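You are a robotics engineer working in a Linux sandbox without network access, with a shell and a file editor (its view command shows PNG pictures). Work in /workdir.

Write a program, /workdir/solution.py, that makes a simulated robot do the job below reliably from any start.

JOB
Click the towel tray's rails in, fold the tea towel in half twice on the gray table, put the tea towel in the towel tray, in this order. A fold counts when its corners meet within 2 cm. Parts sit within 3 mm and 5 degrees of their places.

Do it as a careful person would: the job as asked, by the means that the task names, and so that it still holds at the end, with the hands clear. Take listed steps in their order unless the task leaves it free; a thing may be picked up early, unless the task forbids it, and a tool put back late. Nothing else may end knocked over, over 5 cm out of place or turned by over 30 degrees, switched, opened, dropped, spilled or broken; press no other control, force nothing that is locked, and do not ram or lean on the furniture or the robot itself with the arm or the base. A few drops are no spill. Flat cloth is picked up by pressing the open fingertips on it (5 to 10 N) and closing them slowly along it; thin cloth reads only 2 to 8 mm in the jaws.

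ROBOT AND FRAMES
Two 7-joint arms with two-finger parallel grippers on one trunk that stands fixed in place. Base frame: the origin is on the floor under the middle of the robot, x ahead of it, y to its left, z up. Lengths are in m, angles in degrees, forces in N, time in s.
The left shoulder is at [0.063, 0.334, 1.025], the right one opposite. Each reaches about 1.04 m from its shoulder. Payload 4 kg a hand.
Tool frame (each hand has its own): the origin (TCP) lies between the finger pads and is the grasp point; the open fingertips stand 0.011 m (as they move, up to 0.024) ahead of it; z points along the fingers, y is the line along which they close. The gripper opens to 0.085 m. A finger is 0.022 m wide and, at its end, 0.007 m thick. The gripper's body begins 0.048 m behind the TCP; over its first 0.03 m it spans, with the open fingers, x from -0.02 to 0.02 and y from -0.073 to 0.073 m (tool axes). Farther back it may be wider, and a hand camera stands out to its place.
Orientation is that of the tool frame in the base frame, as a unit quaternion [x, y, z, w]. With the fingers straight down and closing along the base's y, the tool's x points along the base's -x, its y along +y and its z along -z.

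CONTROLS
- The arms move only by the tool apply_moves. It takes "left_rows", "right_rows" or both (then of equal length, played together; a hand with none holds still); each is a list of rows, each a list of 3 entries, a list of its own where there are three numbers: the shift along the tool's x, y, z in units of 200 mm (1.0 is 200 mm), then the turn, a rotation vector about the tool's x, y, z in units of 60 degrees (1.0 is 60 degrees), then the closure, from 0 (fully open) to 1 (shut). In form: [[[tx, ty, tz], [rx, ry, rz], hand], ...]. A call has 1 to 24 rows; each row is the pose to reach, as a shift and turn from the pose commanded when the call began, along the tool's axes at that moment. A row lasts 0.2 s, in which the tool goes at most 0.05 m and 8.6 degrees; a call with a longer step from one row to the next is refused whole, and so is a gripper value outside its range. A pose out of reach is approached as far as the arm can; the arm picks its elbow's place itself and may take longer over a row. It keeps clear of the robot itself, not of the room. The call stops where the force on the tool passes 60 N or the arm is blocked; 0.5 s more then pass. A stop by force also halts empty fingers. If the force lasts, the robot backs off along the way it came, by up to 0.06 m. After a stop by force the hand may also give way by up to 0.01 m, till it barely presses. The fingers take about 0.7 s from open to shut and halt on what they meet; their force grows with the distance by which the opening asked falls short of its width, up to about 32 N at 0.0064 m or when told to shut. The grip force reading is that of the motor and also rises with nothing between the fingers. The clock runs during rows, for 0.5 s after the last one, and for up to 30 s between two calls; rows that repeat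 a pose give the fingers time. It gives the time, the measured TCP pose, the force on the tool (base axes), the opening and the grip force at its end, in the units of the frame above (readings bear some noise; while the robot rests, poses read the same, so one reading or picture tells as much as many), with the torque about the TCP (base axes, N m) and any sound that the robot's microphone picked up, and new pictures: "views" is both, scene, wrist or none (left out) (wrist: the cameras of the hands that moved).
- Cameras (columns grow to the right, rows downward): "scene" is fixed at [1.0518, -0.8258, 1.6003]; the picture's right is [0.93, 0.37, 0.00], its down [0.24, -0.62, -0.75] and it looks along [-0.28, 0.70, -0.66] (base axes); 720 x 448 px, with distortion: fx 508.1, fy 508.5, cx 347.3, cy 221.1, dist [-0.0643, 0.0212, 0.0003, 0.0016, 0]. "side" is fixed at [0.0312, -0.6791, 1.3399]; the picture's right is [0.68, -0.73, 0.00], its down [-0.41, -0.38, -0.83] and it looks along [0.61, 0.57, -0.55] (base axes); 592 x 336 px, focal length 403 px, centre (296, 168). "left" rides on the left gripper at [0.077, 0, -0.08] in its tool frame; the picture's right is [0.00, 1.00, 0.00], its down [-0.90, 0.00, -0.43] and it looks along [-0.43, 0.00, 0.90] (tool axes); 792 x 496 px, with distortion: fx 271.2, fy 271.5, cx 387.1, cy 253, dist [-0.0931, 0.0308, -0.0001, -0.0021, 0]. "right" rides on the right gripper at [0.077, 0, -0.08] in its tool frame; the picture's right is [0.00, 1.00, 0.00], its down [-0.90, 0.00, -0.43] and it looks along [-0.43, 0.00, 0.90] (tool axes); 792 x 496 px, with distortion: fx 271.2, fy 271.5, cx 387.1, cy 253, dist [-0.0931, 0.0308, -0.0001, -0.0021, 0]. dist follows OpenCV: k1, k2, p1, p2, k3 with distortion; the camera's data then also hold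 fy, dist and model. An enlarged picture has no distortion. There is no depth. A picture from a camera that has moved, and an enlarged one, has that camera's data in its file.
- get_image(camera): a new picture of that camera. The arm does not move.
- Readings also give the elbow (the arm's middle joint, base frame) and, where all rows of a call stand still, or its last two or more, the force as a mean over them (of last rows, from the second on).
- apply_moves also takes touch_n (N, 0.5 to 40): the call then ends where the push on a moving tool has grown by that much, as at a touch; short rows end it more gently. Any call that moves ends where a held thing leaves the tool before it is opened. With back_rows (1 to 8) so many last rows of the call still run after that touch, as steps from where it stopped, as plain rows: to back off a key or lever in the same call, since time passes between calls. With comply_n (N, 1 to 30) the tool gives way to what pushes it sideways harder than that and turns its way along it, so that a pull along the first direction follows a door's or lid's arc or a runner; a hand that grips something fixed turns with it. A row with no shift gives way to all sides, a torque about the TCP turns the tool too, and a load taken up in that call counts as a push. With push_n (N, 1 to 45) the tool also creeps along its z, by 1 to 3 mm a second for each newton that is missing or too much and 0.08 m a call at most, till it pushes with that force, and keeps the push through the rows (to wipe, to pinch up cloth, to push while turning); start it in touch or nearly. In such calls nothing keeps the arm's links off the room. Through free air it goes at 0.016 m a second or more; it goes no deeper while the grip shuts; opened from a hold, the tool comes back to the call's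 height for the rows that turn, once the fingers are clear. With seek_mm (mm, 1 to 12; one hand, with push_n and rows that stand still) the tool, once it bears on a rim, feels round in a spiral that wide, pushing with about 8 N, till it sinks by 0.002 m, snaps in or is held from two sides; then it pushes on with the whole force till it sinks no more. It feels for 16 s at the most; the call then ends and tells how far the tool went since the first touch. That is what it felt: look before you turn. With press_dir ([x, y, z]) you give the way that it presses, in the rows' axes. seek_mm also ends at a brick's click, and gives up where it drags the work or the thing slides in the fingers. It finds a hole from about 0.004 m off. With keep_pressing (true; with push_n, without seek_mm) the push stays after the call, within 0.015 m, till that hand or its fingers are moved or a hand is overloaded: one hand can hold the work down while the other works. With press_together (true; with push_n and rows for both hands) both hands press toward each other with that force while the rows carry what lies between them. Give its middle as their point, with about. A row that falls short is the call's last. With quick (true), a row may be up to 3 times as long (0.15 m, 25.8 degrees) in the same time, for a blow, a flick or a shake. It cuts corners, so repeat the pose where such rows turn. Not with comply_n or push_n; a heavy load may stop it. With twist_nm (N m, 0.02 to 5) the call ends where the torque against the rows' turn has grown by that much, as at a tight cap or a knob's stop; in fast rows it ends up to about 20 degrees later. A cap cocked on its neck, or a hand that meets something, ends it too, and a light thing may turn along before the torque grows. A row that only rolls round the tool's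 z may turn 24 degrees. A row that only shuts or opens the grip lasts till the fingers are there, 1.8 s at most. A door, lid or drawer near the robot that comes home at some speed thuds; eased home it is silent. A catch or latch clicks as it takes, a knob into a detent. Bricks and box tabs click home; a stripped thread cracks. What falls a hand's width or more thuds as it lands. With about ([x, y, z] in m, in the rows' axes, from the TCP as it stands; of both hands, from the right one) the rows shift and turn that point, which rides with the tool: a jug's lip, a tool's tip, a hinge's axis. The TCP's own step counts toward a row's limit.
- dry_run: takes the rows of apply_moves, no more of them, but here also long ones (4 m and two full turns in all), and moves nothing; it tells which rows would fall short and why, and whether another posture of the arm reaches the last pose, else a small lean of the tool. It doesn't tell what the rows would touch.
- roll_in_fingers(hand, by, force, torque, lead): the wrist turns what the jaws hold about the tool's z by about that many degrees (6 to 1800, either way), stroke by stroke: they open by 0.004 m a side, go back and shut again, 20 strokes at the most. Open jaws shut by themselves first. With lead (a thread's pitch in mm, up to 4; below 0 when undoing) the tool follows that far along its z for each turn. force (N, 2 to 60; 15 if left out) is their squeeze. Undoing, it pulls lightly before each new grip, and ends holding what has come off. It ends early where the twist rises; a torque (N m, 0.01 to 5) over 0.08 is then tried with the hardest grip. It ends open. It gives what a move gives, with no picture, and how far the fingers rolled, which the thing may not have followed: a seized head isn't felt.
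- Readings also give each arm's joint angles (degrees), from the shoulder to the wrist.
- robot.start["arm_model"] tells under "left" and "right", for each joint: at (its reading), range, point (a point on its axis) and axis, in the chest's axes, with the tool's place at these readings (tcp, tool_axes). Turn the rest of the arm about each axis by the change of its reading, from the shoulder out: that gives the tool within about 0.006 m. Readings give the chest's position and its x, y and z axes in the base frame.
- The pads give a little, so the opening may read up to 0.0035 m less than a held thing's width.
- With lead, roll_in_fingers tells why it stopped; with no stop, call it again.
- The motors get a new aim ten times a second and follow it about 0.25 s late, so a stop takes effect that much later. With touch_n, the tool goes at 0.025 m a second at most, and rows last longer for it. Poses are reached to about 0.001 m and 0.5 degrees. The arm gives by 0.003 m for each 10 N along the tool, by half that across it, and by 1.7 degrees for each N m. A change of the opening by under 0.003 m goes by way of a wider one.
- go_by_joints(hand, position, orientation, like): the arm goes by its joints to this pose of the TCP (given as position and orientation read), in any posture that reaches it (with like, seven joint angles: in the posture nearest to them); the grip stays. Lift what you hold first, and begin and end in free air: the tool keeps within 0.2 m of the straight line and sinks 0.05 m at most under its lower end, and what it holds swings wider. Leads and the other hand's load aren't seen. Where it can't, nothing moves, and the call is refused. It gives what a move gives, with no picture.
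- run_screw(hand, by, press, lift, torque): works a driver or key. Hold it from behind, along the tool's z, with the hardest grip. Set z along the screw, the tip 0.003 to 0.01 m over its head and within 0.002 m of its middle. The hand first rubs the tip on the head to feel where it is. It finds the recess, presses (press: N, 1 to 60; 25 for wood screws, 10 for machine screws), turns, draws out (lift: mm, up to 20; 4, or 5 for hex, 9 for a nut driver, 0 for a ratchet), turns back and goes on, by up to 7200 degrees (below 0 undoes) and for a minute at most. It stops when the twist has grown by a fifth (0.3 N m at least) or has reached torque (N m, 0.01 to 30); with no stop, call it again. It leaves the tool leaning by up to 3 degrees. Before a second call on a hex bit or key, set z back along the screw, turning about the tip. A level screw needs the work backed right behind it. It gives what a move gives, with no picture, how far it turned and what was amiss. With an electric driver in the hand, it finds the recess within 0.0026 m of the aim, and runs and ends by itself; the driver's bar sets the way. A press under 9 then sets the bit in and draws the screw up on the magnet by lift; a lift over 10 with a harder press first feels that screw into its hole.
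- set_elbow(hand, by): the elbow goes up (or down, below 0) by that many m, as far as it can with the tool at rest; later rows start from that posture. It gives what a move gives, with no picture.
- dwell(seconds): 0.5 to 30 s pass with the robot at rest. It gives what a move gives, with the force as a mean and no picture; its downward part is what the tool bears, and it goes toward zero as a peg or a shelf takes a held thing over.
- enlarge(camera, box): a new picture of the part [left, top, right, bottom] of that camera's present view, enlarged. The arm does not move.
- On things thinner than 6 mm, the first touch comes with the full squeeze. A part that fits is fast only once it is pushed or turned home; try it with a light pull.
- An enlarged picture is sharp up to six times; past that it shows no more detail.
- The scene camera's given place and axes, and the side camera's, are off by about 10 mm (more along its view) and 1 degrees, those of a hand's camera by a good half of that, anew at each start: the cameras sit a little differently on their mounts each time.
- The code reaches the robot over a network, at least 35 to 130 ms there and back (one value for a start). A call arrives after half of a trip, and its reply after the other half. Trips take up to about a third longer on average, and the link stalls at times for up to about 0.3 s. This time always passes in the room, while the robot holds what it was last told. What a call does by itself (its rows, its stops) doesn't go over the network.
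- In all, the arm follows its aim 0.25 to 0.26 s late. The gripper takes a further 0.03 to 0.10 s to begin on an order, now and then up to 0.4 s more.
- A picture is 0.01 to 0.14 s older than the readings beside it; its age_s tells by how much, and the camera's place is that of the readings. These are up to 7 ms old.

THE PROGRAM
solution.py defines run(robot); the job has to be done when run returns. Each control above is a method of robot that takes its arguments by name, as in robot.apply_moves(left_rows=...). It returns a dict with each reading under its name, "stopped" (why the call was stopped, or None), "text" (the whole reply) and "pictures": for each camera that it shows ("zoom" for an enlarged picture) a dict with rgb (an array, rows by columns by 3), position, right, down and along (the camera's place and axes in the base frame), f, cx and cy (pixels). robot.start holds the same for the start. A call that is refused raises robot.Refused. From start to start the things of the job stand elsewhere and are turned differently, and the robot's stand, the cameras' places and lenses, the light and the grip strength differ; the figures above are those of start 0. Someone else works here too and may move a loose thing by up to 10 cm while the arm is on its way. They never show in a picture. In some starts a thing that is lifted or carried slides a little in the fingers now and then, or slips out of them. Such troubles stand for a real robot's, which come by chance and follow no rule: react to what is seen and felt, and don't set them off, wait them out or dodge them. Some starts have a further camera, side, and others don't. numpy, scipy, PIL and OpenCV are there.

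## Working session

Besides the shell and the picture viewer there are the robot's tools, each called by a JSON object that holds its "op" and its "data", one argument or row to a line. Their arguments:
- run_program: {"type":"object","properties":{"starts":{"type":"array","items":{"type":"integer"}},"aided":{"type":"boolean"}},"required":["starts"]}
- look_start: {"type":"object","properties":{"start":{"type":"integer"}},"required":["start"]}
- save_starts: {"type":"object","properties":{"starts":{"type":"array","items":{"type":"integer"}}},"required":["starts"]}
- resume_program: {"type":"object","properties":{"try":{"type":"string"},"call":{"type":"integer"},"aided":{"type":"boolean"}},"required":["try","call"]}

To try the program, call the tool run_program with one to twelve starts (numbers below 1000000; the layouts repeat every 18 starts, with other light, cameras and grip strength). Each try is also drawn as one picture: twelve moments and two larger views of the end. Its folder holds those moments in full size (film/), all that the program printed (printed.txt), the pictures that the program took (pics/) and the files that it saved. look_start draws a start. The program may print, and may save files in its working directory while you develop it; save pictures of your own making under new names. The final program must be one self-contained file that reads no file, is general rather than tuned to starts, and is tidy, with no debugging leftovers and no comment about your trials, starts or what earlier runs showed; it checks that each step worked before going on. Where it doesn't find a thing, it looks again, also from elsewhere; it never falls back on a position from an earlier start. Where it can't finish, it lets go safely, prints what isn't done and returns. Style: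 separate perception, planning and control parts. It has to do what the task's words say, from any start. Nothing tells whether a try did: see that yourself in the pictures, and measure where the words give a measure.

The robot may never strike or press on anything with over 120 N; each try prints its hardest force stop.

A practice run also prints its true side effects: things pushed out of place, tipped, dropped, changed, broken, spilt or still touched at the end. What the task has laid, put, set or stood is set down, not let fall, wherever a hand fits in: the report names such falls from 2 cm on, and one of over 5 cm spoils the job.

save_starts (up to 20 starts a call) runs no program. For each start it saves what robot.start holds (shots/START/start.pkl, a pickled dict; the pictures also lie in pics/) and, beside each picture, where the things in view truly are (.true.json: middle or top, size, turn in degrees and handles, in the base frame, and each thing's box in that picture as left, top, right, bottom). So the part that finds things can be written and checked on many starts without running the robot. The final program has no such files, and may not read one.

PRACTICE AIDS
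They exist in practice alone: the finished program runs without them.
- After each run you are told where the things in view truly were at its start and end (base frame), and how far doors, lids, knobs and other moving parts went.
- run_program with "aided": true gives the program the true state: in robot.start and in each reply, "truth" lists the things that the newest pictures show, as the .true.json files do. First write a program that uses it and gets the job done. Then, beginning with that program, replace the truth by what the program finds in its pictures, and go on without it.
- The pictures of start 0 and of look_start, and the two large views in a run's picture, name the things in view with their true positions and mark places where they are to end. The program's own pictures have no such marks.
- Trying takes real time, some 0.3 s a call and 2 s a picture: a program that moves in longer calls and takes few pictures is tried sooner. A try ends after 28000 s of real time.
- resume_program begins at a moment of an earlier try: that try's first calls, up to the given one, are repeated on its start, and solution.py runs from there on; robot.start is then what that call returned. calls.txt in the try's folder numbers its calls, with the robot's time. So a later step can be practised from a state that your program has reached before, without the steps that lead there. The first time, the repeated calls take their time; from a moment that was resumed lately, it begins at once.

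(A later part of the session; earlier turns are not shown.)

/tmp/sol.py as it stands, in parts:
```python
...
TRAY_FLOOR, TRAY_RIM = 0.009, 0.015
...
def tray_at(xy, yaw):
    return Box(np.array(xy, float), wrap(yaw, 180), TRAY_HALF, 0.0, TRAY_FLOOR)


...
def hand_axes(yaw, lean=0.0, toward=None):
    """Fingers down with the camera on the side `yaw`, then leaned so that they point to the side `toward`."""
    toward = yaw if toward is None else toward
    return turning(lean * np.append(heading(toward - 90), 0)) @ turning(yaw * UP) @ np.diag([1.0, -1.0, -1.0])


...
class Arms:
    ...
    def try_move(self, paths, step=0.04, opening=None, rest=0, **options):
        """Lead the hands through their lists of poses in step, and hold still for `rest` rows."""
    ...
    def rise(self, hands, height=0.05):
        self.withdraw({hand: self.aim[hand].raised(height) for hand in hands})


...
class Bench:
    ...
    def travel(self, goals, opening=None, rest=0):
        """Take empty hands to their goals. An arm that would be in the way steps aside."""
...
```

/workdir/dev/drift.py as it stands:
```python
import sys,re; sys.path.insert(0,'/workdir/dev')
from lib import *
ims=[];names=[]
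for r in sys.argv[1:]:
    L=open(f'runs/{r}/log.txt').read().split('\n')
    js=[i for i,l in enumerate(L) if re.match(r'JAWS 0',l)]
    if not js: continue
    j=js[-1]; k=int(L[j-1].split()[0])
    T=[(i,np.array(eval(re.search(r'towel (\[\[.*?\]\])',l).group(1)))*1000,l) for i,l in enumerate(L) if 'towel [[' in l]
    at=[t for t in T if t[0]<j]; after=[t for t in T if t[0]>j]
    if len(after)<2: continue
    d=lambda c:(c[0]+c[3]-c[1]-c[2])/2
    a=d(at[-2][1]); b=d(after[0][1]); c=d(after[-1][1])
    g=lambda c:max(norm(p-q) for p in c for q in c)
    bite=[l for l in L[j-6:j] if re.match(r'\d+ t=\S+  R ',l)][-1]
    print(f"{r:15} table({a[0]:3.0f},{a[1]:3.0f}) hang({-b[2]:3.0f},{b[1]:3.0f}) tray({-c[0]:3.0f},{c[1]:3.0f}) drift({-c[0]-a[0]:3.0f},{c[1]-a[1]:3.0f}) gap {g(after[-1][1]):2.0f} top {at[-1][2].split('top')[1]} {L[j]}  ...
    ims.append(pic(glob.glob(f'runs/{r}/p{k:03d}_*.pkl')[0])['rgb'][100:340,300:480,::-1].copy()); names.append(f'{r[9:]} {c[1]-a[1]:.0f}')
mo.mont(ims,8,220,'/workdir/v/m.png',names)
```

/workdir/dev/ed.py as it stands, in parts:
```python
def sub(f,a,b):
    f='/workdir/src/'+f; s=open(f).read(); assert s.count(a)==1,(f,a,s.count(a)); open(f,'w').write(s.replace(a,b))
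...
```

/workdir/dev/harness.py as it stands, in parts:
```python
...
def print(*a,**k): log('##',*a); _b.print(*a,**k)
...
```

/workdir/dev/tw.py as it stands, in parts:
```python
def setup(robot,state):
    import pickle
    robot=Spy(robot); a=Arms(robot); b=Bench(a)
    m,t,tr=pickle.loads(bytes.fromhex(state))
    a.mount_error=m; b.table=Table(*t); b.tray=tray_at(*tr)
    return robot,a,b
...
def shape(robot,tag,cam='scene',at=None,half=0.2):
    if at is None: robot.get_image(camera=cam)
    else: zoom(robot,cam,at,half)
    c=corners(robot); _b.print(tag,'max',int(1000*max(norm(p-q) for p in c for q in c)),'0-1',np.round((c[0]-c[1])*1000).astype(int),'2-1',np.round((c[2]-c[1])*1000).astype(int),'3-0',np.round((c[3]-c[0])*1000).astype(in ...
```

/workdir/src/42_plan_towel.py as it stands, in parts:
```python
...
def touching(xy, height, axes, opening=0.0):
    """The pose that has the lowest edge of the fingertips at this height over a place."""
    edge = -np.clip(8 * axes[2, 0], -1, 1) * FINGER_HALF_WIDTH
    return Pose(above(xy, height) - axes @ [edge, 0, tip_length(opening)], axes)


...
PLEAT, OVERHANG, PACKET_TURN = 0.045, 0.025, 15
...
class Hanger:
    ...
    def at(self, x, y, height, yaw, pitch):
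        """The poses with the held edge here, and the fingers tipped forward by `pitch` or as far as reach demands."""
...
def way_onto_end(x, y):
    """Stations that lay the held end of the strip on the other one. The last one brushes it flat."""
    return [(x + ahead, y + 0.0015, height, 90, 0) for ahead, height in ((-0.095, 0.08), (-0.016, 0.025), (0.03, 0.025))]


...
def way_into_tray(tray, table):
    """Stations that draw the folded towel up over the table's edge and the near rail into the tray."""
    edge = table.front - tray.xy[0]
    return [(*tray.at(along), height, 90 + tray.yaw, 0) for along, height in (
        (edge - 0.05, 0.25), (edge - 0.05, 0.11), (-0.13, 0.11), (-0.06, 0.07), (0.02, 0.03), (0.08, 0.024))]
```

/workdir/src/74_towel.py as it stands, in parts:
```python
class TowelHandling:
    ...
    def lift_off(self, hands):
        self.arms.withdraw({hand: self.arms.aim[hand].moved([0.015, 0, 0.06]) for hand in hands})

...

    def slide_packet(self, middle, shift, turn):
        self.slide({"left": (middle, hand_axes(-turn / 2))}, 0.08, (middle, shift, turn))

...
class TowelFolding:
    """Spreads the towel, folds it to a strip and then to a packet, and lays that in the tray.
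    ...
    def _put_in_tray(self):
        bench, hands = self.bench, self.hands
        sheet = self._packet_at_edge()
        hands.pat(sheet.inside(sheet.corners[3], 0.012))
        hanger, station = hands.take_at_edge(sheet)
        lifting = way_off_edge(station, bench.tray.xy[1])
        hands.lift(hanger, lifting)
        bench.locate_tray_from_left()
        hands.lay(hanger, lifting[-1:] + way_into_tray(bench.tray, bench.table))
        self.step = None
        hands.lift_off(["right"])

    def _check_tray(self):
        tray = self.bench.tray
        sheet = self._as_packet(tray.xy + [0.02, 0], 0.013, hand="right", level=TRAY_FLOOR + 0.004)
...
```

View /workdir/v/m.png

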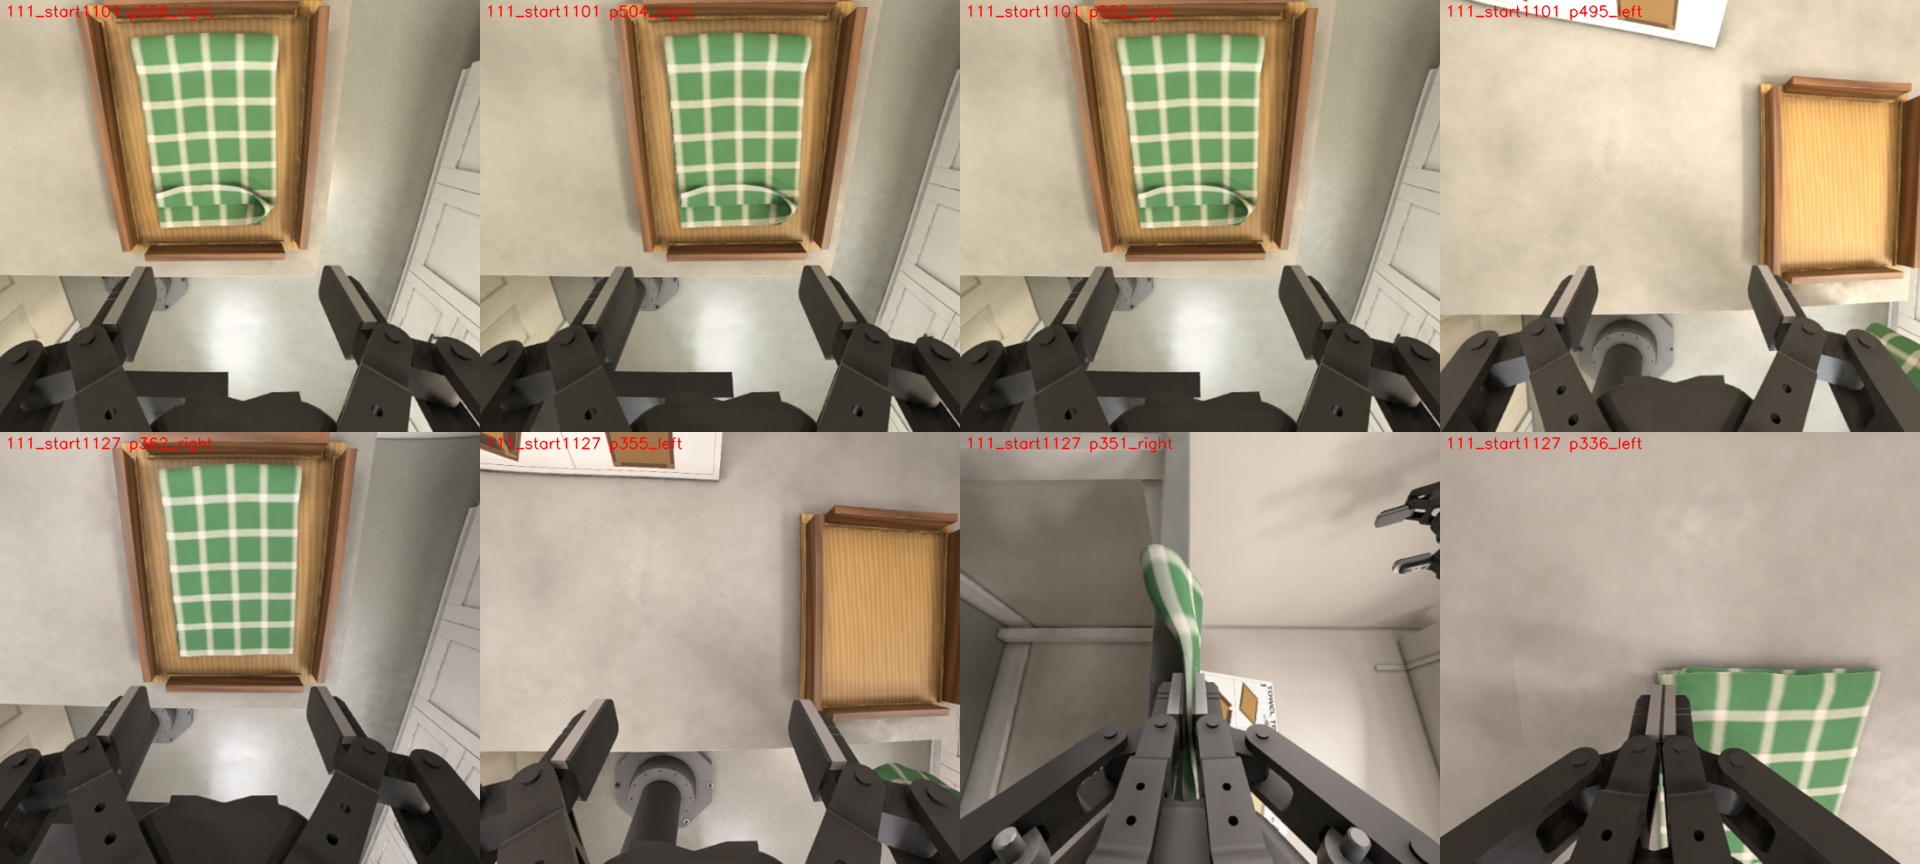

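```bash
cd /workdir && tail -22 runs/111_start1101/log.txt | cut -c1-200 | head -14; echo; grep -n "towel \[\[\|^pull\|^sheet" runs/111_start1127/log.txt | sed -n '8,30p' | cut -c1-230; ./raw 3 640 111_start1127:274,289,299,322,331,336; ./tws $(cd runs; ls -d 111_*) | grep -E "^111|f1|f2" | sed -E 's/\[0\.[^]]*\]//' | awk '/^111/{printf "\n%s",$1;next}{printf " %s:%s",$2,$6}'
```

```text
491 t=1014/2074  R [0.4502,-0.0561,1.0119] F[0.4,0.3,-0.7] g0.0038 J[24,21,12,94,-37,68,103] 
492 t=1020/2106  R [0.4498,-0.4544,1.01] F[1.4,1.0,-0.9] g0.0038 J[-17,28,28,86,-33,91,141] 
493 t=1021/2109  R [0.4497,-0.4543,1.0102] F[-0.3,0.3,-0.3] g0.0038 J[-17,28,28,86,-33,91,141] 
494 t=1025/2124  L [0.6249,-0.1572,0.9949] F[0.1,0.1,0.0] g0.0847 J[51,52,16,38,0,71,-43] 
495 get_image left towel [[0.458, -0.383, 0.776], [0.471, -0.385, 0.776], [0.475, -0.377, 0.778], [0.453, -0.384, 0.785]] open 0.05 top 1.019 
496 t=1029/2149  L [0.5794,0.3308,1.038] F[0.3,0.4,0.0] g0.0847 J[13,13,17,99,-7,43,6] 
497 t=1034/2178  R [0.6018,-0.4542,0.8565] F[-0.1,0.0,-0.2] g0.0038 J[-16,54,22,66,-43,84,137] 
498 t=1037/2206  R [0.7815,-0.4525,0.7836] F[-0.8,0.0,0.6] g0.0038 J[-19,75,17,33,-52,78,132] 
499 t=1039/2215  R [0.7819,-0.4522,0.7833] F[-0.2,0.5,0.5] g0.0278 J[-19,75,17,32,-52,78,132] 
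500 t=1040/2221  R [0.7959,-0.4519,0.8429] F[0.4,0.3,-1.3] g0.0278 J[-20,74,17,21,-50,86,123] 
501 t=1045/2227  L [0.5793,0.3308,1.038] F[0.1,-0.5,-1.0] g0.0847 J[13,13,17,99,-7,43,6] | R [0.6578,-0.4516,0.9846] F[-0.2,-1.0,0.4] g0.085 J[8,46,50,58,-36,84,32] 
502 get_image right towel [[0.594, -0.372, 0.755], [0.595, -0.374, 0.752], [0.595, -0.371, 0.75], [0.649, -0.376, 0.771]] open 0.25 top 0.79 
sheet 2 [[0.596, -0.371], [0.618, -0.532], [0.835, -0.532], [0.832, -0.365]] [0.162 0.167 0.217 0.236 0.288 0.271] rag 0.015
503 t=1048/2231  L [0.5793,0.3309,1.038] F[-0.2,0.2,-0.2] g0.0847 J[13,13,17,99,-7,43,6] | R [0.6569,-0.4212,0.9837] F[-0.8,-0.1,0.2] g0.085 J[12,46,51,60,-36,83,30] 

244:sheet 0 [[0.535, 0.27], [0.54, -0.19], [0.817, -0.225], [0.871, 0.233]] [0.46  0.461 0.279 0.338 0.57  0.537] rag 0.032
245:pull (1, 2)
253:246 get_image left towel [[0.526, 0.242, 0.741], [0.547, -0.212, 0.741], [0.862, -0.21, 0.741], [0.861, 0.231, 0.741]] open 0.93 top 0.757 
254:sheet 0 [[0.523, 0.243], [0.53, -0.214], [0.86, -0.225], [0.862, 0.231]] [0.457 0.456 0.33  0.339 0.576 0.556] rag 0.011
255:pull (3, 2)
261:252 get_image left towel [[0.533, 0.251, 0.741], [0.557, -0.201, 0.741], [0.868, -0.204, 0.741], [0.867, 0.246, 0.741]] open 0.93 top 0.758 
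262:sheet 0 [[0.531, 0.252], [0.542, -0.206], [0.863, -0.22], [0.867, 0.249]] [0.458 0.469 0.322 0.336 0.577 0.559] rag 0.016
263:pull (0, 1)
269:258 get_image left towel [[0.526, 0.239, 0.741], [0.538, -0.225, 0.741], [0.863, -0.202, 0.741], [0.863, 0.234, 0.741]] open 0.95 top 0.761 
270:sheet 0 [[0.522, 0.242], [0.528, -0.224], [0.865, -0.216], [0.863, 0.237]] [0.466 0.453 0.337 0.341 0.572 0.57 ] rag 0.013
271:pull sweep 0
281:268 get_image left towel [[0.482, 0.25, 0.683], [0.483, -0.105, 0.691], [0.753, -0.203, 0.741], [0.768, 0.274, 0.741]] open 0.81 top 0.763 
282:sheet 0 [[0.499, 0.259], [0.505, -0.144], [0.754, -0.205], [0.769, 0.275]] [0.403 0.48  0.256 0.27  0.529 0.496] rag 0.031
283:pull (3, 2)
289:274 get_image left towel [[0.528, 0.261, 0.741], [0.533, -0.204, 0.741], [0.864, -0.218, 0.741], [0.866, 0.258, 0.741]] open 1.0 top 0.75 
290:sheet 0 [[0.527, 0.26], [0.525, -0.212], [0.866, -0.22], [0.868, 0.258]] [0.472 0.479 0.341 0.341 0.588 0.582] rag 0.008
307:289 get_image left towel [[0.549, 0.262, 0.743], [0.553, -0.207, 0.743], [0.552, -0.219, 0.741], [0.551, 0.259, 0.741]] open 0.52 top 0.752 
308:sheet 1 [[0.545, 0.265], [0.546, -0.206], [0.72, -0.215], [0.72, 0.26]] [0.471 0.476 0.174 0.175 0.511 0.498] rag 0.013
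318:299 get_image left towel [[0.917, 0.012, 0.743], [0.483, 0.016, 0.735], [0.47, 0.019, 0.728], [0.917, 0.01, 0.741]] open 0.48 top 0.768 
319:sheet 1 [[0.486, 0.026], [0.474, -0.147], [0.9, -0.16], [0.914, 0.025]] [0.173 0.185 0.426 0.428 0.454 0.472] rag 0.012
326:306 get_image left towel [[0.917, 0.012, 0.743], [0.488, 0.008, 0.741], [0.479, 0.019, 0.742], [0.917, 0.01, 0.741]] open 0.48 top 0.768 
330:309 get_image left towel [[0.764, 0.024, 0.743], [0.518, 0.007, 0.969], [0.517, 0.019, 0.98], [0.763, 0.022, 0.741]] open 0.28 top 0.983 
342:320 get_image left towel [[0.77, 0.024, 0.743], [0.762, 0.013, 0.752], [0.769, 0.022, 0.756], [0.767, 0.022, 0.741]] open 0.25 top 0.758 

111_start1101 f1:6 f1:6 f1:7 f2:15 f2:15 f2:58 f2:58 f2:58
111_start1110 f1:6 f1:8 f2:11 f2:11 f2:8
111_start1111 f1:11 f1:14 f2:12 f2:13 f2:10
111_start1112 f1:5 f1:9 f2:10 f2:10 f2:8
111_start1113 f1:6 f1:12 f2:11 f2:11 f2:5
111_start1114 f1:4 f1:8 f2:13 f2:14 f2:8
111_start1116 f1:7 f1:10 f2:15 f2:15 f2:8
111_start1117 f1:10 f1:12 f2:12 f2:12 f2:9
111_start1119 f1:7 f1:10 f2:18 f2:19 f2:8
111_start1122 f1:4 f1:9 f2:11 f2:11 f2:6
111_start1125 f1:5 f1:7 f2:11 f2:11 f2:9
111_start1127 f1:12 f1:15 f2:16 f2:15 f2:20
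```

View /workdir/v/m.png

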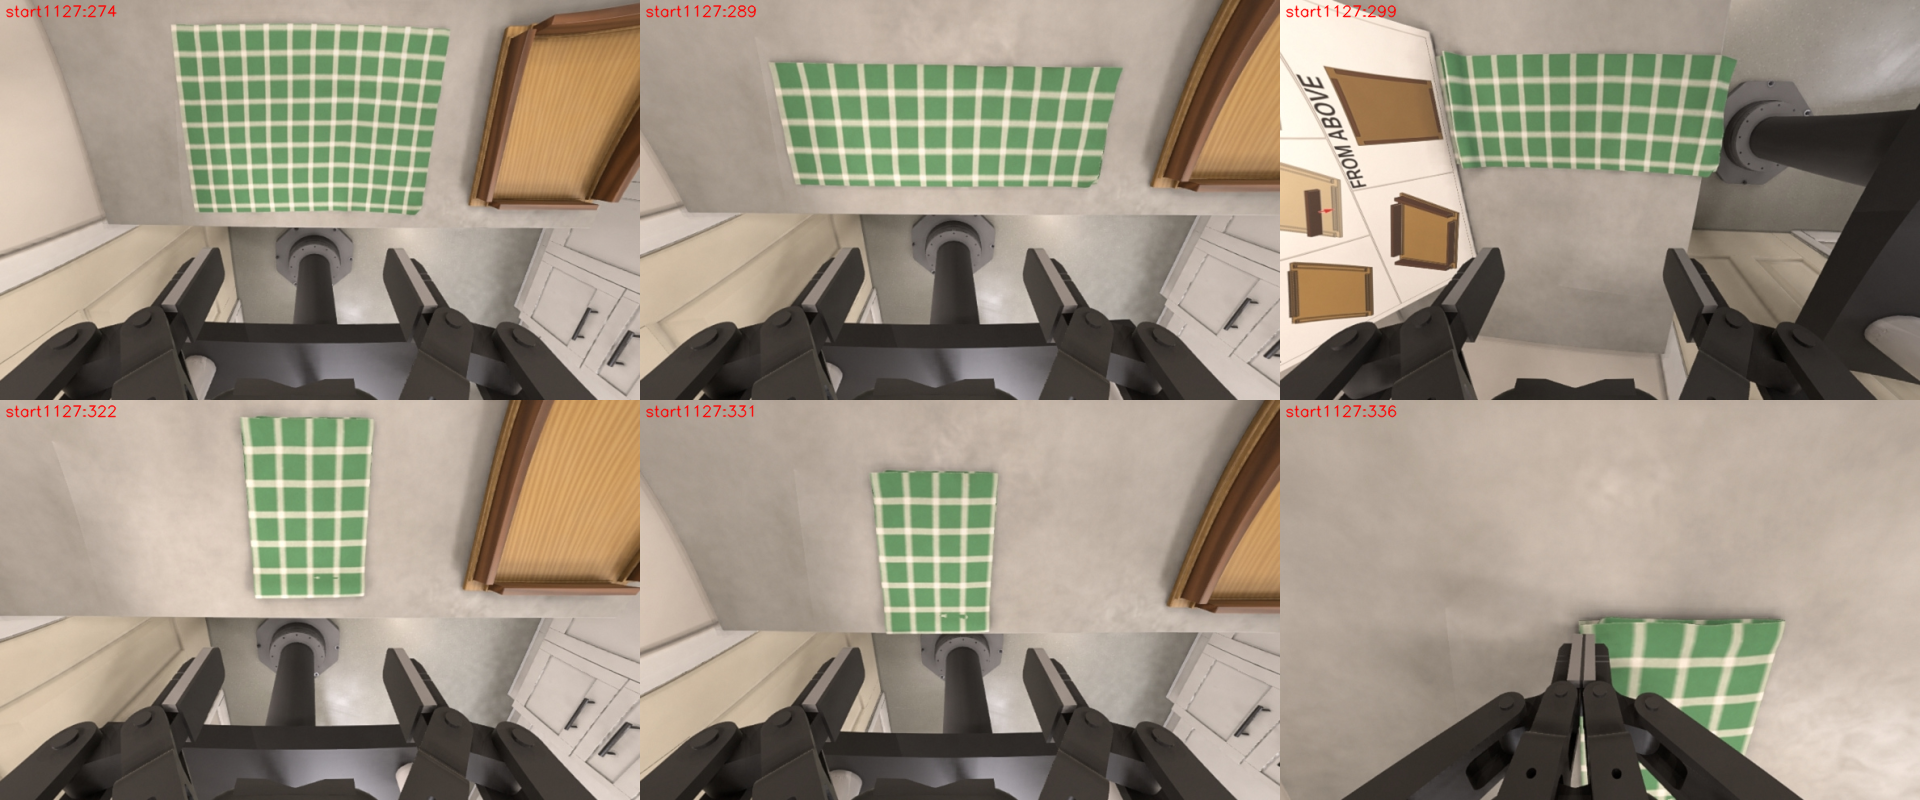

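```bash
cd /workdir && python3 dev/drift.py $(cd runs; ls -d 111_*) | cut -c1-200; ./tws 111_start1119 111_start1111 | cut -c1-200; cat dev/r_tray.py; cat mkt; cat dev/tw.py
```

```text
111_start1101   table( -8,  4) hang( -4, -2) tray(-26, -2) drift(-18, -6) gap 58 top  0.766  JAWS 0.0045 F[0.9,0.9,2.1] far [653. 221.]
111_start1110   table( -4,  3) hang(  0, -8) tray( -0, -2) drift(  4, -4) gap  8 top  0.751  JAWS 0.0041 F[1.2,-0.1,1.9] far [648. 214.]
111_start1111   table(  5,  2) hang(  4, -1) tray(  5,  0) drift(  0, -1) gap 10 top  0.758  JAWS 0.004 F[0.6,-0.4,1.6] far [641. 218.]
111_start1112   table( -4,  0) hang( -2, -7) tray(  0, -0) drift(  4, -1) gap  8 top  0.755  JAWS 0.0044 F[1.0,0.2,-0.1] far [646. 219.]
111_start1113   table( -6,  1) hang( -4,-13) tray( -1,  0) drift(  4, -0) gap  6 top  0.749  JAWS 0.0038 F[1.1,0.1,0.9] far [652. 219.]
111_start1114   table( -8,  4) hang( -0,-12) tray( -0, -3) drift(  8, -6) gap  8 top  0.752  JAWS 0.0046 F[3.8,0.0,0.1] far [644. 218.]
111_start1116   table( -8,  2) hang( -4, -6) tray( -2,  0) drift(  6, -2) gap  8 top  0.752  JAWS 0.004 F[0.3,0.8,0.7] far [648. 221.]
111_start1117   table( -5,  4) hang( -3, -4) tray( -1,  1) drift(  4, -2) gap  9 top  0.751  JAWS 0.0038 F[0.6,0.6,1.3] far [650. 218.]
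111_start1119   table(-12,  4) hang( -6, -6) tray( -2,  1) drift( 10, -3) gap  8 top  0.752  JAWS 0.004 F[3.4,1.7,0.0] far [647. 216.]
111_start1122   table( -5,  4) hang( -2, -2) tray( -0,  0) drift(  5, -4) gap  6 top  0.75  JAWS 0.0037 F[1.6,0.7,1.9] far [641. 220.]
111_start1125   table( -4,  3) hang( -0,-13) tray( -0, -4) drift(  4, -6) gap  9 top  0.754  JAWS 0.0077 F[-0.8,-1.1,0.0] far [657. 220.]
111_start1127   table(  4,  6) hang(  7,-15) tray( 10,  4) drift(  6, -2) gap 21 top  0.751  JAWS 0.0042 F[0.7,0.2,1.4] far [648. 218.]
111_start1119 m0.95 m0.89 
  01 32 12 32 0s 32 01
  p299 f0 [0.477 0.469 0.337 0.338 0.585 0.577] rag 0.006 open 0.99 
  p313 f1 [0.48  0.474 0.171 0.171 0.505 0.508] rag 0.007 gap 7 
  p323 f1 [0.174 0.172 0.453 0.475 0.496 0.495] rag 0.006 gap 10 
     JAWS[0.0025,0.0026] true [[948,9,742],[473,15,744],[467,10,744],[941,6,741]] 
     far[0.757,-0.045] true [[761,39,742],[517,14,983],[516,10,992],[754,36,741]] 
  p346 f2 [0.18  0.169 0.241 0.248 0.3   0.302] rag 0.005 gap 18 [[-8,5,-6],[0,0,0],[2,0,1],[-15,2,-7]] 
  p354 f2 [0.179 0.17  0.247 0.252 0.303 0.306] rag 0.005 gap 19 [[-7,5,-6],[0,0,0],[2,-1,1],[-15,2,-7]] 
     JAWSpat true [[733,163,742],[740,158,748],[742,157,749],[725,160,741]] 
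     JAWS0.004 true [[644,220,742],[652,216,749],[653,215,750],[638,215,741]] 
  p386 f2 [0.162 0.167 0.234 0.233 0.286 0.286] rag 0.008 gap 8 [[0,3,4],[0,0,0],[0,2,-2],[4,1,5]]  
111_start1111 m0.91 m0.96 
  01 32 12 01 0s 32
  p288 f0 [0.468 0.475 0.339 0.34  0.587 0.575] rag 0.009 open 0.99 
  p301 f1 [0.469 0.475 0.172 0.173 0.509 0.496] rag 0.011 gap 11 
  p311 f1 [0.172 0.174 0.466 0.462 0.486 0.504] rag 0.014 gap 14 
     JAWS[0.0026,0.0029] true [[948,115,742],[482,121,743],[480,120,742],[942,111,741]] 
     far[0.762,0.034] true [[765,119,742],[518,122,974],[517,121,979],[759,115,741]] 
  p333 f2 [0.178 0.17  0.238 0.241 0.298 0.295] rag 0.006 gap 12 [[10,3,-7],[0,0,0],[5,-2,1],[3,0,-9]] 
  p341 f2 [0.177 0.173 0.242 0.231 0.289 0.299] rag 0.013 gap 13 [[11,2,-7],[0,0,0],[5,-2,1],[4,0,-9]] 
     JAWSpat true [[742,162,743],[731,160,749],[736,159,751],[735,160,741]] 
     JAWS0.004 true [[646,222,743],[636,217,750],[641,216,752],[640,218,741]] 
  p371 f2 [0.163 0.167 0.239 0.235 0.286 0.29 ] rag 0.006 gap 10 [[-9,3,4],[0,0,0],[-3,2,-1],[-4,0,5]]  
def run(robot):
    robot,arms,bench=setup(robot,STATE); bench.filled_seats={0,1,2,3}; t=TowelFolding(bench); t.ATTEMPTS=1; t.step=t._put_in_tray
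    try: t.run()
    except Trouble as e: print(e)
#!/bin/bash
# mkt RUNDIR < test code : towel test with the state of that run
cd /workdir; (cat dev/tw.py; python -c "print('STATE=%r'%open('runs/$1/state.pkl','rb').read().hex())"; cat) | ./mk
def setup(robot,state):
    import pickle
    robot=Spy(robot); a=Arms(robot); b=Bench(a)
    m,t,tr=pickle.loads(bytes.fromhex(state))
    a.mount_error=m; b.table=Table(*t); b.tray=tray_at(*tr)
    return robot,a,b
def corners(robot):
    return np.array([x for x in robot.truth if x['name']=='tea towel'][0]['own_corners'])
def tip_len(opening): return 0.024-0.013*(opening/FULL_OPENING)**2.3
def tip_pose(xy,h,axes,opening=0.0):
    low=-np.clip(axes[2,0]*8,-1,1)*0.011
    return Pose(above(xy,h)-axes@[low,0,tip_len(opening)],axes)
def lean_axes(hand,xys,yaw=None,h=0.06,least=0):
    out=angle_of(np.mean(xys,axis=0)-SHOULDER[hand][:2]); yaw=out if yaw is None else yaw
    for lean in range(least,56,2):
        ax=hand_axes(yaw,lean)
        if all(within_reach(hand,tip_pose(xy,z,ax),0.005) for xy in xys for z in (0,h)): break
    return ax
def top(b,y=0.08,x=0.64,h=0.36):
    b.travel({'right':parking_pose('right'),'left':viewing_pose('left',np.array([x,y]),h)},opening=FULL_OPENING,rest=3)
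    return b.arms.look('left')
def push(a,tracks,n):
    h=next(iter(tracks))
    return a.play(tracks,push_n=n,press_dir=(-UP@a.aim[h].axes).tolist())
def drag2(b,moves,n=4,step=0.012,opening=0.0):
    a=b.arms; yaw={h:angle_of(np.mean(m,axis=0)-SHOULDER[h][:2]) for h,m in moves.items()}
    for lean in range(0,56,2):
        ax={h:hand_axes(yaw[h],lean) for h in moves}
        if all(within_reach(h,tip_pose(xy,z,ax[h]),0.005) for h,m in moves.items() for xy in m for z in (0,0.06)): break
    log('lean',lean)
    b.travel({h:tip_pose(m[0],0.05,ax[h]) for h,m in moves.items()},opening=opening)
    a.move({h:[tip_pose(m[0],0.008,ax[h])] for h,m in moves.items()},step=0.012)
    cnt=int(min(19,max(norm(m[1]-m[0]) for m in moves.values())/step+1))
    push(a,{h:[(a.aim[h].moved(np.append(m[1]-m[0],0)*s),opening) for s in [0]*5+list(np.arange(1,cnt+1)/cnt)] for h,m in moves.items()},n)
    a.move({h:[a.aim[h].raised(0.04)] for h in moves})
def hold(b,h,xy,n=8,least=0):
    a=b.arms; ax=lean_axes(h,[xy],least=least)
    b.travel({h:tip_pose(xy,0.05,ax)},opening=0.0)
    a.move({h:[tip_pose(xy,0.008,ax)]},step=0.012)
    a.press(h,n,rows=6,keep_pressing=True)
def rise(a,*hs,d=0.05): a.move({h:[a.aim[h].raised(d)] for h in hs},step=0.02)
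def ins(c,i,d=0.018): return c[i]+d*unit(c.mean(0)-c[i])
def zoom(robot,cam,xyz,half=0.12):
    v=View(robot.start['pictures'][cam]) if cam in robot.start.get('pictures',{}) and cam not in HANDS else None
    if v is None:
        if cam not in _CAMS: _CAMS[cam]=View(next(iter(robot._r.get_image(camera=cam)['pictures'].values()))); robot.n+=1
        v=_CAMS[cam]
    p,_=v.project(np.array(xyz,float)); r=v.matrix[0,0]*half/norm(np.array(xyz)-v.origin); H,W=v.hue.shape
    robot.enlarge(camera=cam,box=[int(max(0,p[0]-r)),int(max(0,p[1]-r*.7)),int(min(W,p[0]+r)),int(min(H,p[1]+r*.7))])
_CAMS={}
def pinch(b,spec,n=6,rows=8):
    # spec: hand -> (xy, axes, opening)
    a=b.arms
    for h,(xy,ax,op) in spec.items(): a.opening[h]=op
    b.travel({h:tip_pose(xy,0.05,ax,op) for h,(xy,ax,op) in spec.items()})
    a.move({h:[tip_pose(xy,0.01,ax,op)] for h,(xy,ax,op) in spec.items()},step=0.012,rest=1)
    for h,(xy,ax,op) in spec.items():
        push(a,{h:[(a.aim[h],w) for w in [op]*6+list(np.linspace(op,0,rows+1)[1:])+[0,0]]},n)
def arc(p,q,ax0,ax1,peak,end=0.008,n=12):
    out=[]
    for s in np.linspace(0,1,n+1)[1:]:
        t=(1-np.cos(np.pi*s))/2*0.5+0.5*s
        ax=Pose(np.zeros(3),ax0).toward(Pose(np.zeros(3),ax1),t).axes
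        out.append(tip_pose(p+(q-p)*t,peak*np.sin(np.pi*s)+end*s,ax))
    return out
def pinch(b,spec,n=6,rows=8):
    # spec: hand -> (xy, axes, opening, final xy)
    a=b.arms
    for h,(xy,ax,op,e) in spec.items(): a.opening[h]=op
    b.travel({h:tip_pose(xy,0.05,ax,op) for h,(xy,ax,op,e) in spec.items()})
    a.move({h:[tip_pose(xy,0.012,ax,op)] for h,(xy,ax,op,e) in spec.items()},step=0.012,rest=1)
    for h,(xy,ax,op,e) in spec.items():
        push(a,{h:[(a.aim[h].moved(np.append(e-xy,0)*(1-w/op)),w) for w in [op]*6+list(np.linspace(op,0,rows+1)[1:])+[0,0]]},n)
def tent(p,q,y0,y1,l0,l1,end=0.006,n=12,bulge=0.15,slack=0.0):
    out=[]; R=norm(q-p)/2
    for s in np.linspace(0,1,n+1)[1:]:
        z=(R-slack)*((1-bulge)*(1-abs(2*s-1))+bulge*np.sqrt(1-(2*s-1)**2))
        t=np.clip((s-0.1)/0.8,0,1)
        out.append(tip_pose(p+(q-p)*s,z+end*s,hand_axes(y0+(y1-y0)*t,l0+(l1-l0)*t)))
    return out
def release(a,outs,op=0.03,wipe=0.04):
    a.play({h:[(a.aim[h].moved(np.append(u,0)*w/2),w) for w in np.linspace(0,op,6)[1:]]+[(a.aim[h].moved(np.append(u,0)*(op/2+w)),op) for w in np.linspace(0,wipe,7)] for h,u in outs.items()})
    rise(a,*outs)
def lay_(P,axs,L,u,run=0.05,end=0.006,n=10):
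    # P: hand->xy of the hang point; bottom edge touches, then hands go along u
    out={}
    for h in P:
        pts=[(0,L+0.012),(run*0.5,L-0.008),(run,L-0.025)]+[(run+(L-0.025-end)*s,(L-0.025)*(1-s)+end*s) for s in np.linspace(0,1,n+1)[1:]]
        out[h]=[tip_pose(P[h]+u*d,z,axs[h]) for d,z in pts]
    return out
def push(a,tracks,n):
    return a.play(tracks,push_n=n,press_dir=unit(sum(-UP@a.aim[h].axes for h in tracks)).tolist())
def pinch2(b,P,ax,op,n=6,rows=8):
    a=b.arms
    b.travel({h:tip_pose(P[h],0.05,ax[h],op) for h in P},opening=op)
    a.move({h:[tip_pose(P[h],0.01,ax[h],op)] for h in P},step=0.012,rest=1)
    push(a,{h:[(a.aim[h],w) for w in [op]*6+list(np.linspace(op,0,rows+1)[1:])+[0,0]] for h in P},n)
class Bar:
    """two hands as one rigid thing: frame at mid tips, yaw = direction from right to left hand"""
    def __init__(s,a,hands=HANDS,yaw=None):
        tips={h:a.aim[h].point([0,0,TIP]) for h in hands}; s.mid=np.mean(list(tips.values()),axis=0); s.mid[2]=TABLE_Z+0.003
        s.yaw=angle_of(tips['left']-tips['right']) if yaw is None else yaw; s.p=dict((h,a.aim[h]) for h in hands)
    def at(s,xy,z,yaw,roll=0):
        R=turning(roll*np.append(heading(yaw),0))@turning((yaw-s.yaw)*UP)
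        return {h:Pose(above(xy,z)+R@(p.position-s.mid),R@p.axes) for h,p in s.p.items()}
    def path(s,keys):
        ps=[s.at(k[:2],*k[2:]) for k in keys]
        return {h:[p[h] for p in ps] for h in s.p}
def dense(keys,n=4):
    keys=np.array(keys,float); return [a+(b-a)*s for a,b in zip(keys,keys[1:]) for s in np.linspace(0,1,n+1)[1:]]
def edge_axes(h,roll,lam):
    s=1 if h=='left' else -1
    return turning(np.array([0,-roll,0.]))@hand_axes(-90*s,lam)
def edge_pose(h,p,roll,lam):
    ax=edge_axes(h,roll,lam); return Pose(np.array(p)-ax@[0,0,0.013],ax)
def bar_path(keys,half,lam):
    return {h:[edge_pose(h,[k[0],k[1]+s*half,TABLE_Z+k[2]],k[3],lam) for k in keys] for h,s in (('left',1),('right',-1))}
def pinch1(t,h,xy,ax,op=0.045):
    a=t.arms
    t._come_down({h:(xy,ax)},op)
    a.press_along({h:[(a.aim[h],w) for w in [op]*5+list(np.linspace(op,0,10))+[0,0]]},6)
def shape(robot,tag,cam='scene',at=None,half=0.2):
    if at is None: robot.get_image(camera=cam)
    else: zoom(robot,cam,at,half)
    c=corners(robot); _b.print(tag,'max',int(1000*max(norm(p-q) for p in c for q in c)),'0-1',np.round((c[0]-c[1])*1000).astype(int),'2-1',np.round((c[2]-c[1])*1000).astype(int),'3-0',np.round((c[3]-c[0])*1000).astype(int),'gaps',[_ARMS[0].gap(h) for h in HANDS])
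```

```bash
cd /workdir && PYTHONPATH=dev python3 - <<'EOF'
from ed import *
sub('42_plan_towel.py','(x + ahead, y + 0.0015, height, 90, 0) for ahead, height in ((-0.095, 0.08), (-0.016, 0.025), (0.03, 0.025))]','(x + ahead, y + 0.002, height, 90, 0) for ahead, height in ((-0.097, 0.08), (-0.018, 0.025), (0.028, 0.025))]')
sub('42_plan_towel.py','''(0.02, 0.03), (0.08, 0.024))]
''','''(0.02, 0.03), (0.08, 0.024))]


def way_over_hem(tray, opening):
    """Poses that pass the fingertips just over the towel in the tray, toward its loose end."""
    return [touching(tray.at(along, 0.04), TRAY_FLOOR + height, hand_axes(tray.yaw), opening)
            for along, height in ((-0.015, 0.045), (-0.015, 0.013), (-0.115, 0.013))]
''')
sub('74_towel.py','''    def slide_packet(self''','''    def brush(self, tray):
        """Turn back the top layer's hem, which may flop over as it comes off the rail."""
        start, *path = way_over_hem(tray, PLEAT)
        self.bench.travel({"right": start}, opening=PLEAT)
        self.arms.try_move({"right": path}, step=0.006, touch_n=4)
        self.arms.rise(["right"])

    def slide_packet(self''')
sub('74_towel.py','''        hands.lift_off(["right"])

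''','''        hands.lift_off(["right"])
        hands.brush(bench.tray)

''')
EOF
cat > dev/r_brush.py <<'EOF'
def run(robot):
    robot,arms,bench=setup(robot,STATE); bench.filled_seats={0,1,2,3}; t=TowelFolding(bench)
    bench.tray=tray_at(np.array([0.709,-0.45]),1.0)
    shape(robot,'before')
    t.hands.brush(bench.tray)
    shape(robot,'after')
    try: t._check_tray()
    except Trouble as e: print(e)
    t.hands.brush(bench.tray)
    shape(robot,'again')
EOF
./mkt 111_start1101 < dev/r_brush.py
```

```text
(no output)
```

{"op": "resume_program", "data": {
  "try": "111_start1101",
  "call": 500,
  "aided": true
}}

```text
start 1101: the program ran to its end; ended at 1065 s after 11 calls; force stops 0; side effects: none; picture: runs/112_start1101/film.png
truly, at the start (base frame, m): long rail middle [0.654, 0.45, 0.757], turned -92.0 degrees; long rail middle [0.679, 0.349, 0.757], turned -76.0 degrees; short rail middle [0.649, 0.167, 0.757], turned -29.0 degrees; short rail middle [0.662, -0.143, 0.757], turned 168.0 degrees; tea towel middle [0.777, 0.004, 0.758], its own corners [[0.686, 0.104, 0.741], [0.706, -0.051, 0.741], [0.901, -0.075, 0.742], [0.873, 0.133, 0.742]], 23% lying open; gray table top [0.845, -0.075, 0.74], turned -90.0 degrees; towel tray top [0.71, -0.45, 0.749], turned -90.0 degrees; door lever middle [0.339, 0.522, 1.021], turned to -0.0 degrees (shut 0.0, open 40.0); towel tray middle [0.71, -0.45, 0.747], turned -90.0 degrees
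truly, at the end (base frame, m): long rail middle [0.708, -0.325, 0.766], turned -89.0 degrees; long rail middle [0.71, -0.575, 0.766], turned 91.0 degrees; short rail middle [0.859, -0.449, 0.766], turned -89.0 degrees; short rail middle [0.559, -0.452, 0.766], turned 90.0 degrees; tea towel middle [0.689, -0.436, 0.753], its own corners [[0.565, -0.369, 0.756], [0.571, -0.375, 0.751], [0.571, -0.372, 0.75], [0.565, -0.365, 0.764]], 26% lying open; gray table top [0.845, -0.075, 0.74], turned -90.0 degrees; towel tray top [0.709, -0.45, 0.749], turned -89.0 degrees; towel tray middle [0.709, -0.45, 0.747], turned -89.0 degrees; door lever middle [0.339, 0.522, 1.021], turned to -0.0 degrees (shut 0.0, open 40.0)
truly, parts that move: door lever turns from 0 (shut) to 40 (open) degrees: -0 at the start, -0 to -0 on the way, -0 at the end
before max 58 0-1 [-1  2  3] 2-1 [ 0  3 -2] 3-0 [55 -4 16] gaps [0.0847, 0.0279]
after max 79 0-1 [-6  6  5] 2-1 [ 0  3 -1] 3-0 [  1 -17  72] gaps [0.0847, 0.0449]
again max 17 0-1 [-6  6  5] 2-1 [ 0  3 -1] 3-0 [0 4 8] gaps [0.0847, 0.0449]
```

```bash
cd /workdir; cut -c1-220 runs/112_start1101/log.txt; ./all 2 800 112_start1101
```

```text
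1 get_image scene towel [[0.594, -0.372, 0.755], [0.595, -0.374, 0.752], [0.595, -0.371, 0.75], [0.649, -0.376, 0.771]] open 0.25 top 0.79 
2 t=1045/1667  R [0.6937,-0.4101,0.8162] F[-0.5,-0.1,0.3] g0.0449 J[11,62,47,58,-43,74,30] 
3 t=1052/1697 {'touch_n': 4} R [0.5938,-0.4126,0.7835] F[0.6,-0.4,-0.1] g0.0449 J[16,54,46,86,-44,58,43] 
4 t=1053/1704  R [0.5942,-0.4125,0.8334] F[0.5,0.1,0.1] g0.0449 J[17,50,49,84,-41,63,41] 
5 get_image scene towel [[0.565, -0.369, 0.756], [0.571, -0.375, 0.751], [0.571, -0.372, 0.75], [0.566, -0.386, 0.828]] open 0.25 top 0.828 
6 t=1056/1723  L [0.5797,0.3299,1.0393] F[0.2,0.7,-0.1] g0.0847 J[13,13,17,98,-6,43,6] | R [0.6573,-0.4511,0.9845] F[1.1,-0.2,1.0] g0.0846 J[9,47,52,58,-37,84,33] 
7 get_image right towel [[0.565, -0.369, 0.756], [0.571, -0.375, 0.751], [0.571, -0.372, 0.75], [0.565, -0.365, 0.764]] open 0.26 top 0.773 
sheet 0 [[0.56, -0.367], [0.575, -0.53], [0.815, -0.513], [0.799, -0.343]] [0.163 0.171 0.24  0.241 0.294 0.292] rag 0.007
8 t=1058/1729  R [0.6931,-0.4109,0.8143] F[0.2,0.2,-0.6] g0.0449 J[11,62,48,58,-43,74,31] 
9 t=1064/1751 {'touch_n': 4} R [0.5938,-0.412,0.7829] F[0.4,0.1,0.4] g0.0449 J[16,54,46,86,-44,58,43] 
10 t=1065/1753  R [0.5941,-0.4122,0.834] F[0.4,0.9,-0.1] g0.0449 J[17,50,49,84,-41,63,40] 
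11 get_image scene 
```

View /workdir/v/m.png

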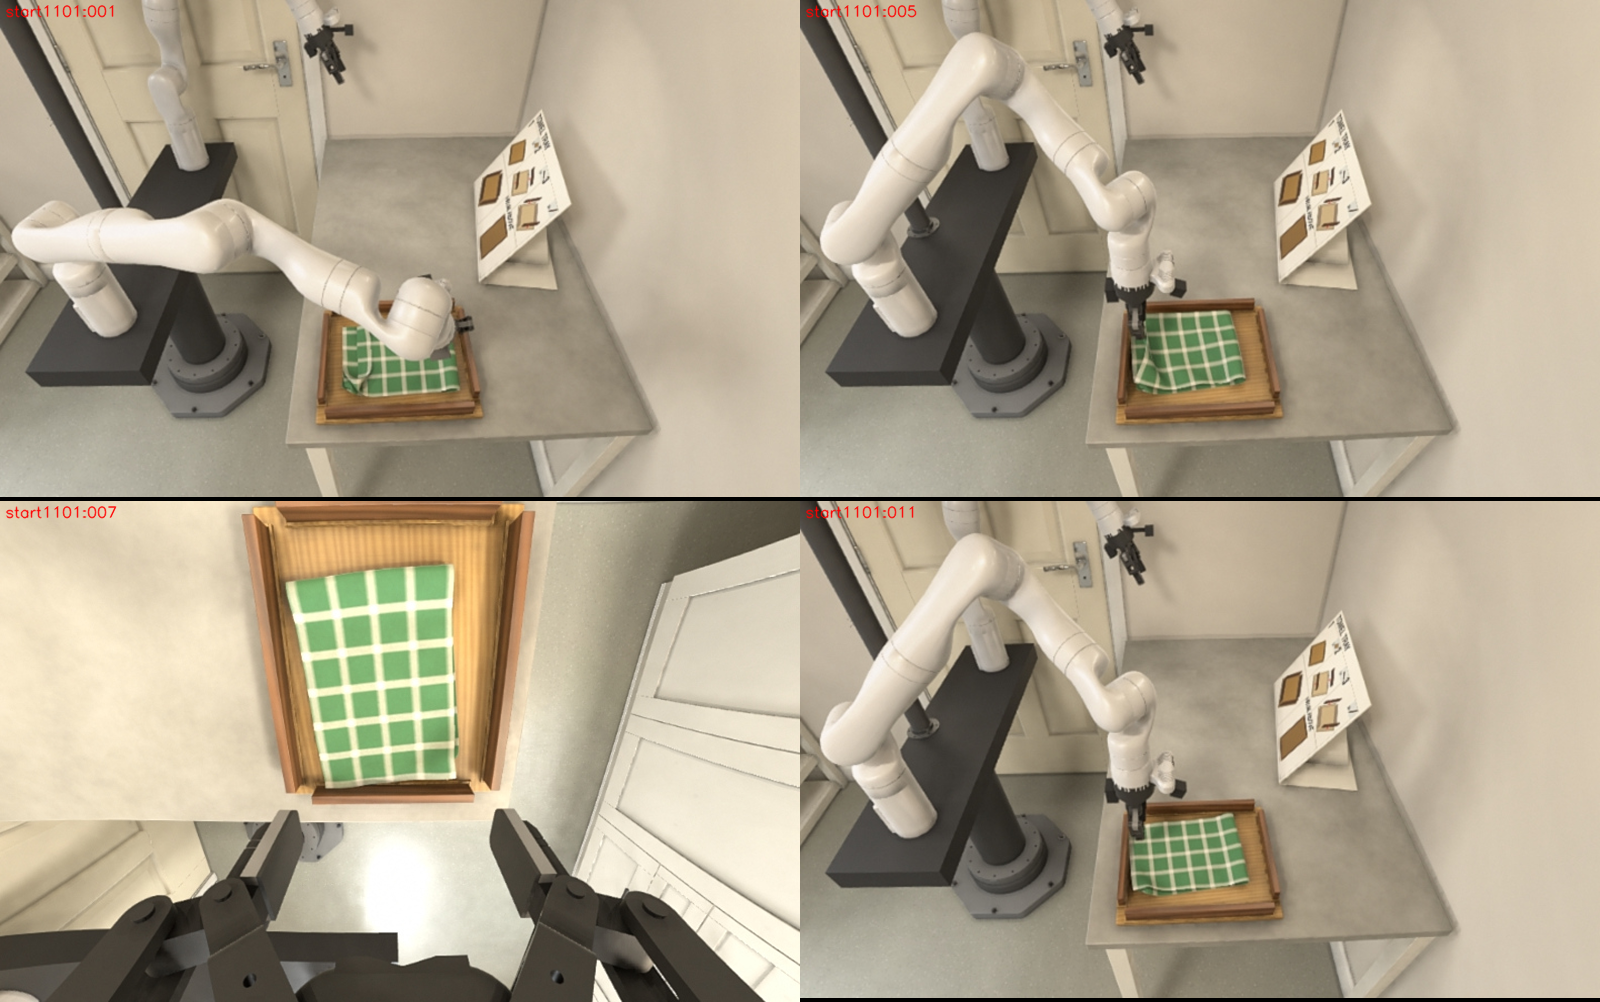

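```bash
cd /workdir && PYTHONPATH=dev python3 - <<'EOF'
from ed import *
sub('42_plan_towel.py','((-0.015, 0.045), (-0.015, 0.013), (-0.115, 0.013))]','((-0.015, 0.045), (-0.015, 0.013), (-0.065, 0.013), (-0.118, 0.038))]')
sub('42_plan_towel.py','toward its loose end."""','and up over its loose end."""')
EOF
sed -i '/^    t.hands.brush(bench.tray)$/{x;s/^/x/;/xx/{x;d};x}' dev/r_brush.py; cat dev/r_brush.py; ./mkt 111_start1101 < dev/r_brush.py
```

```text
def run(robot):
    robot,arms,bench=setup(robot,STATE); bench.filled_seats={0,1,2,3}; t=TowelFolding(bench)
    bench.tray=tray_at(np.array([0.709,-0.45]),1.0)
    shape(robot,'before')
    t.hands.brush(bench.tray)
    shape(robot,'after')
    try: t._check_tray()
    except Trouble as e: print(e)
    shape(robot,'again')
```

{"op": "resume_program", "data": {
  "try": "111_start1101",
  "call": 500,
  "aided": true
}}

```text
start 1101: the program ran to its end; ended at 1062 s after 13 calls; force stops 0; side effects: none; picture: runs/113_start1101/film.png
truly, at the start (base frame, m): long rail middle [0.654, 0.45, 0.757], turned -92.0 degrees; long rail middle [0.679, 0.349, 0.757], turned -76.0 degrees; short rail middle [0.649, 0.167, 0.757], turned -29.0 degrees; short rail middle [0.662, -0.143, 0.757], turned 168.0 degrees; tea towel middle [0.777, 0.004, 0.758], its own corners [[0.686, 0.104, 0.741], [0.706, -0.051, 0.741], [0.901, -0.075, 0.742], [0.873, 0.133, 0.742]], 23% lying open; gray table top [0.845, -0.075, 0.74], turned -90.0 degrees; towel tray top [0.71, -0.45, 0.749], turned -90.0 degrees; door lever middle [0.339, 0.522, 1.021], turned to -0.0 degrees (shut 0.0, open 40.0); towel tray middle [0.71, -0.45, 0.747], turned -90.0 degrees
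truly, at the end (base frame, m): long rail middle [0.708, -0.325, 0.766], turned -89.0 degrees; long rail middle [0.71, -0.575, 0.766], turned 91.0 degrees; short rail middle [0.859, -0.449, 0.766], turned -89.0 degrees; short rail middle [0.559, -0.452, 0.766], turned 90.0 degrees; tea towel middle [0.702, -0.445, 0.755], its own corners [[0.589, -0.368, 0.754], [0.593, -0.373, 0.751], [0.594, -0.37, 0.75], [0.566, -0.379, 0.756]], 25% lying open; gray table top [0.845, -0.075, 0.74], turned -90.0 degrees; towel tray top [0.709, -0.45, 0.749], turned -89.0 degrees; towel tray middle [0.709, -0.45, 0.747], turned -89.0 degrees; door lever middle [0.339, 0.522, 1.021], turned to -0.0 degrees (shut 0.0, open 40.0)
truly, parts that move: door lever turns from 0 (shut) to 40 (open) degrees: -0 at the start, -0 to -0 on the way, -0 at the end
before max 58 0-1 [-1  2  3] 2-1 [ 0  3 -2] 3-0 [55 -4 16] gaps [0.0847, 0.0279]
after max 30 0-1 [-4  5  3] 2-1 [ 1  3 -1] 3-0 [-23 -11   2] gaps [0.0847, 0.0449]
its outline is uneven, so its corners may not meet
again max 30 0-1 [-4  5  3] 2-1 [ 1  3 -1] 3-0 [-23 -11   2] gaps [0.0847, 0.0849]
```

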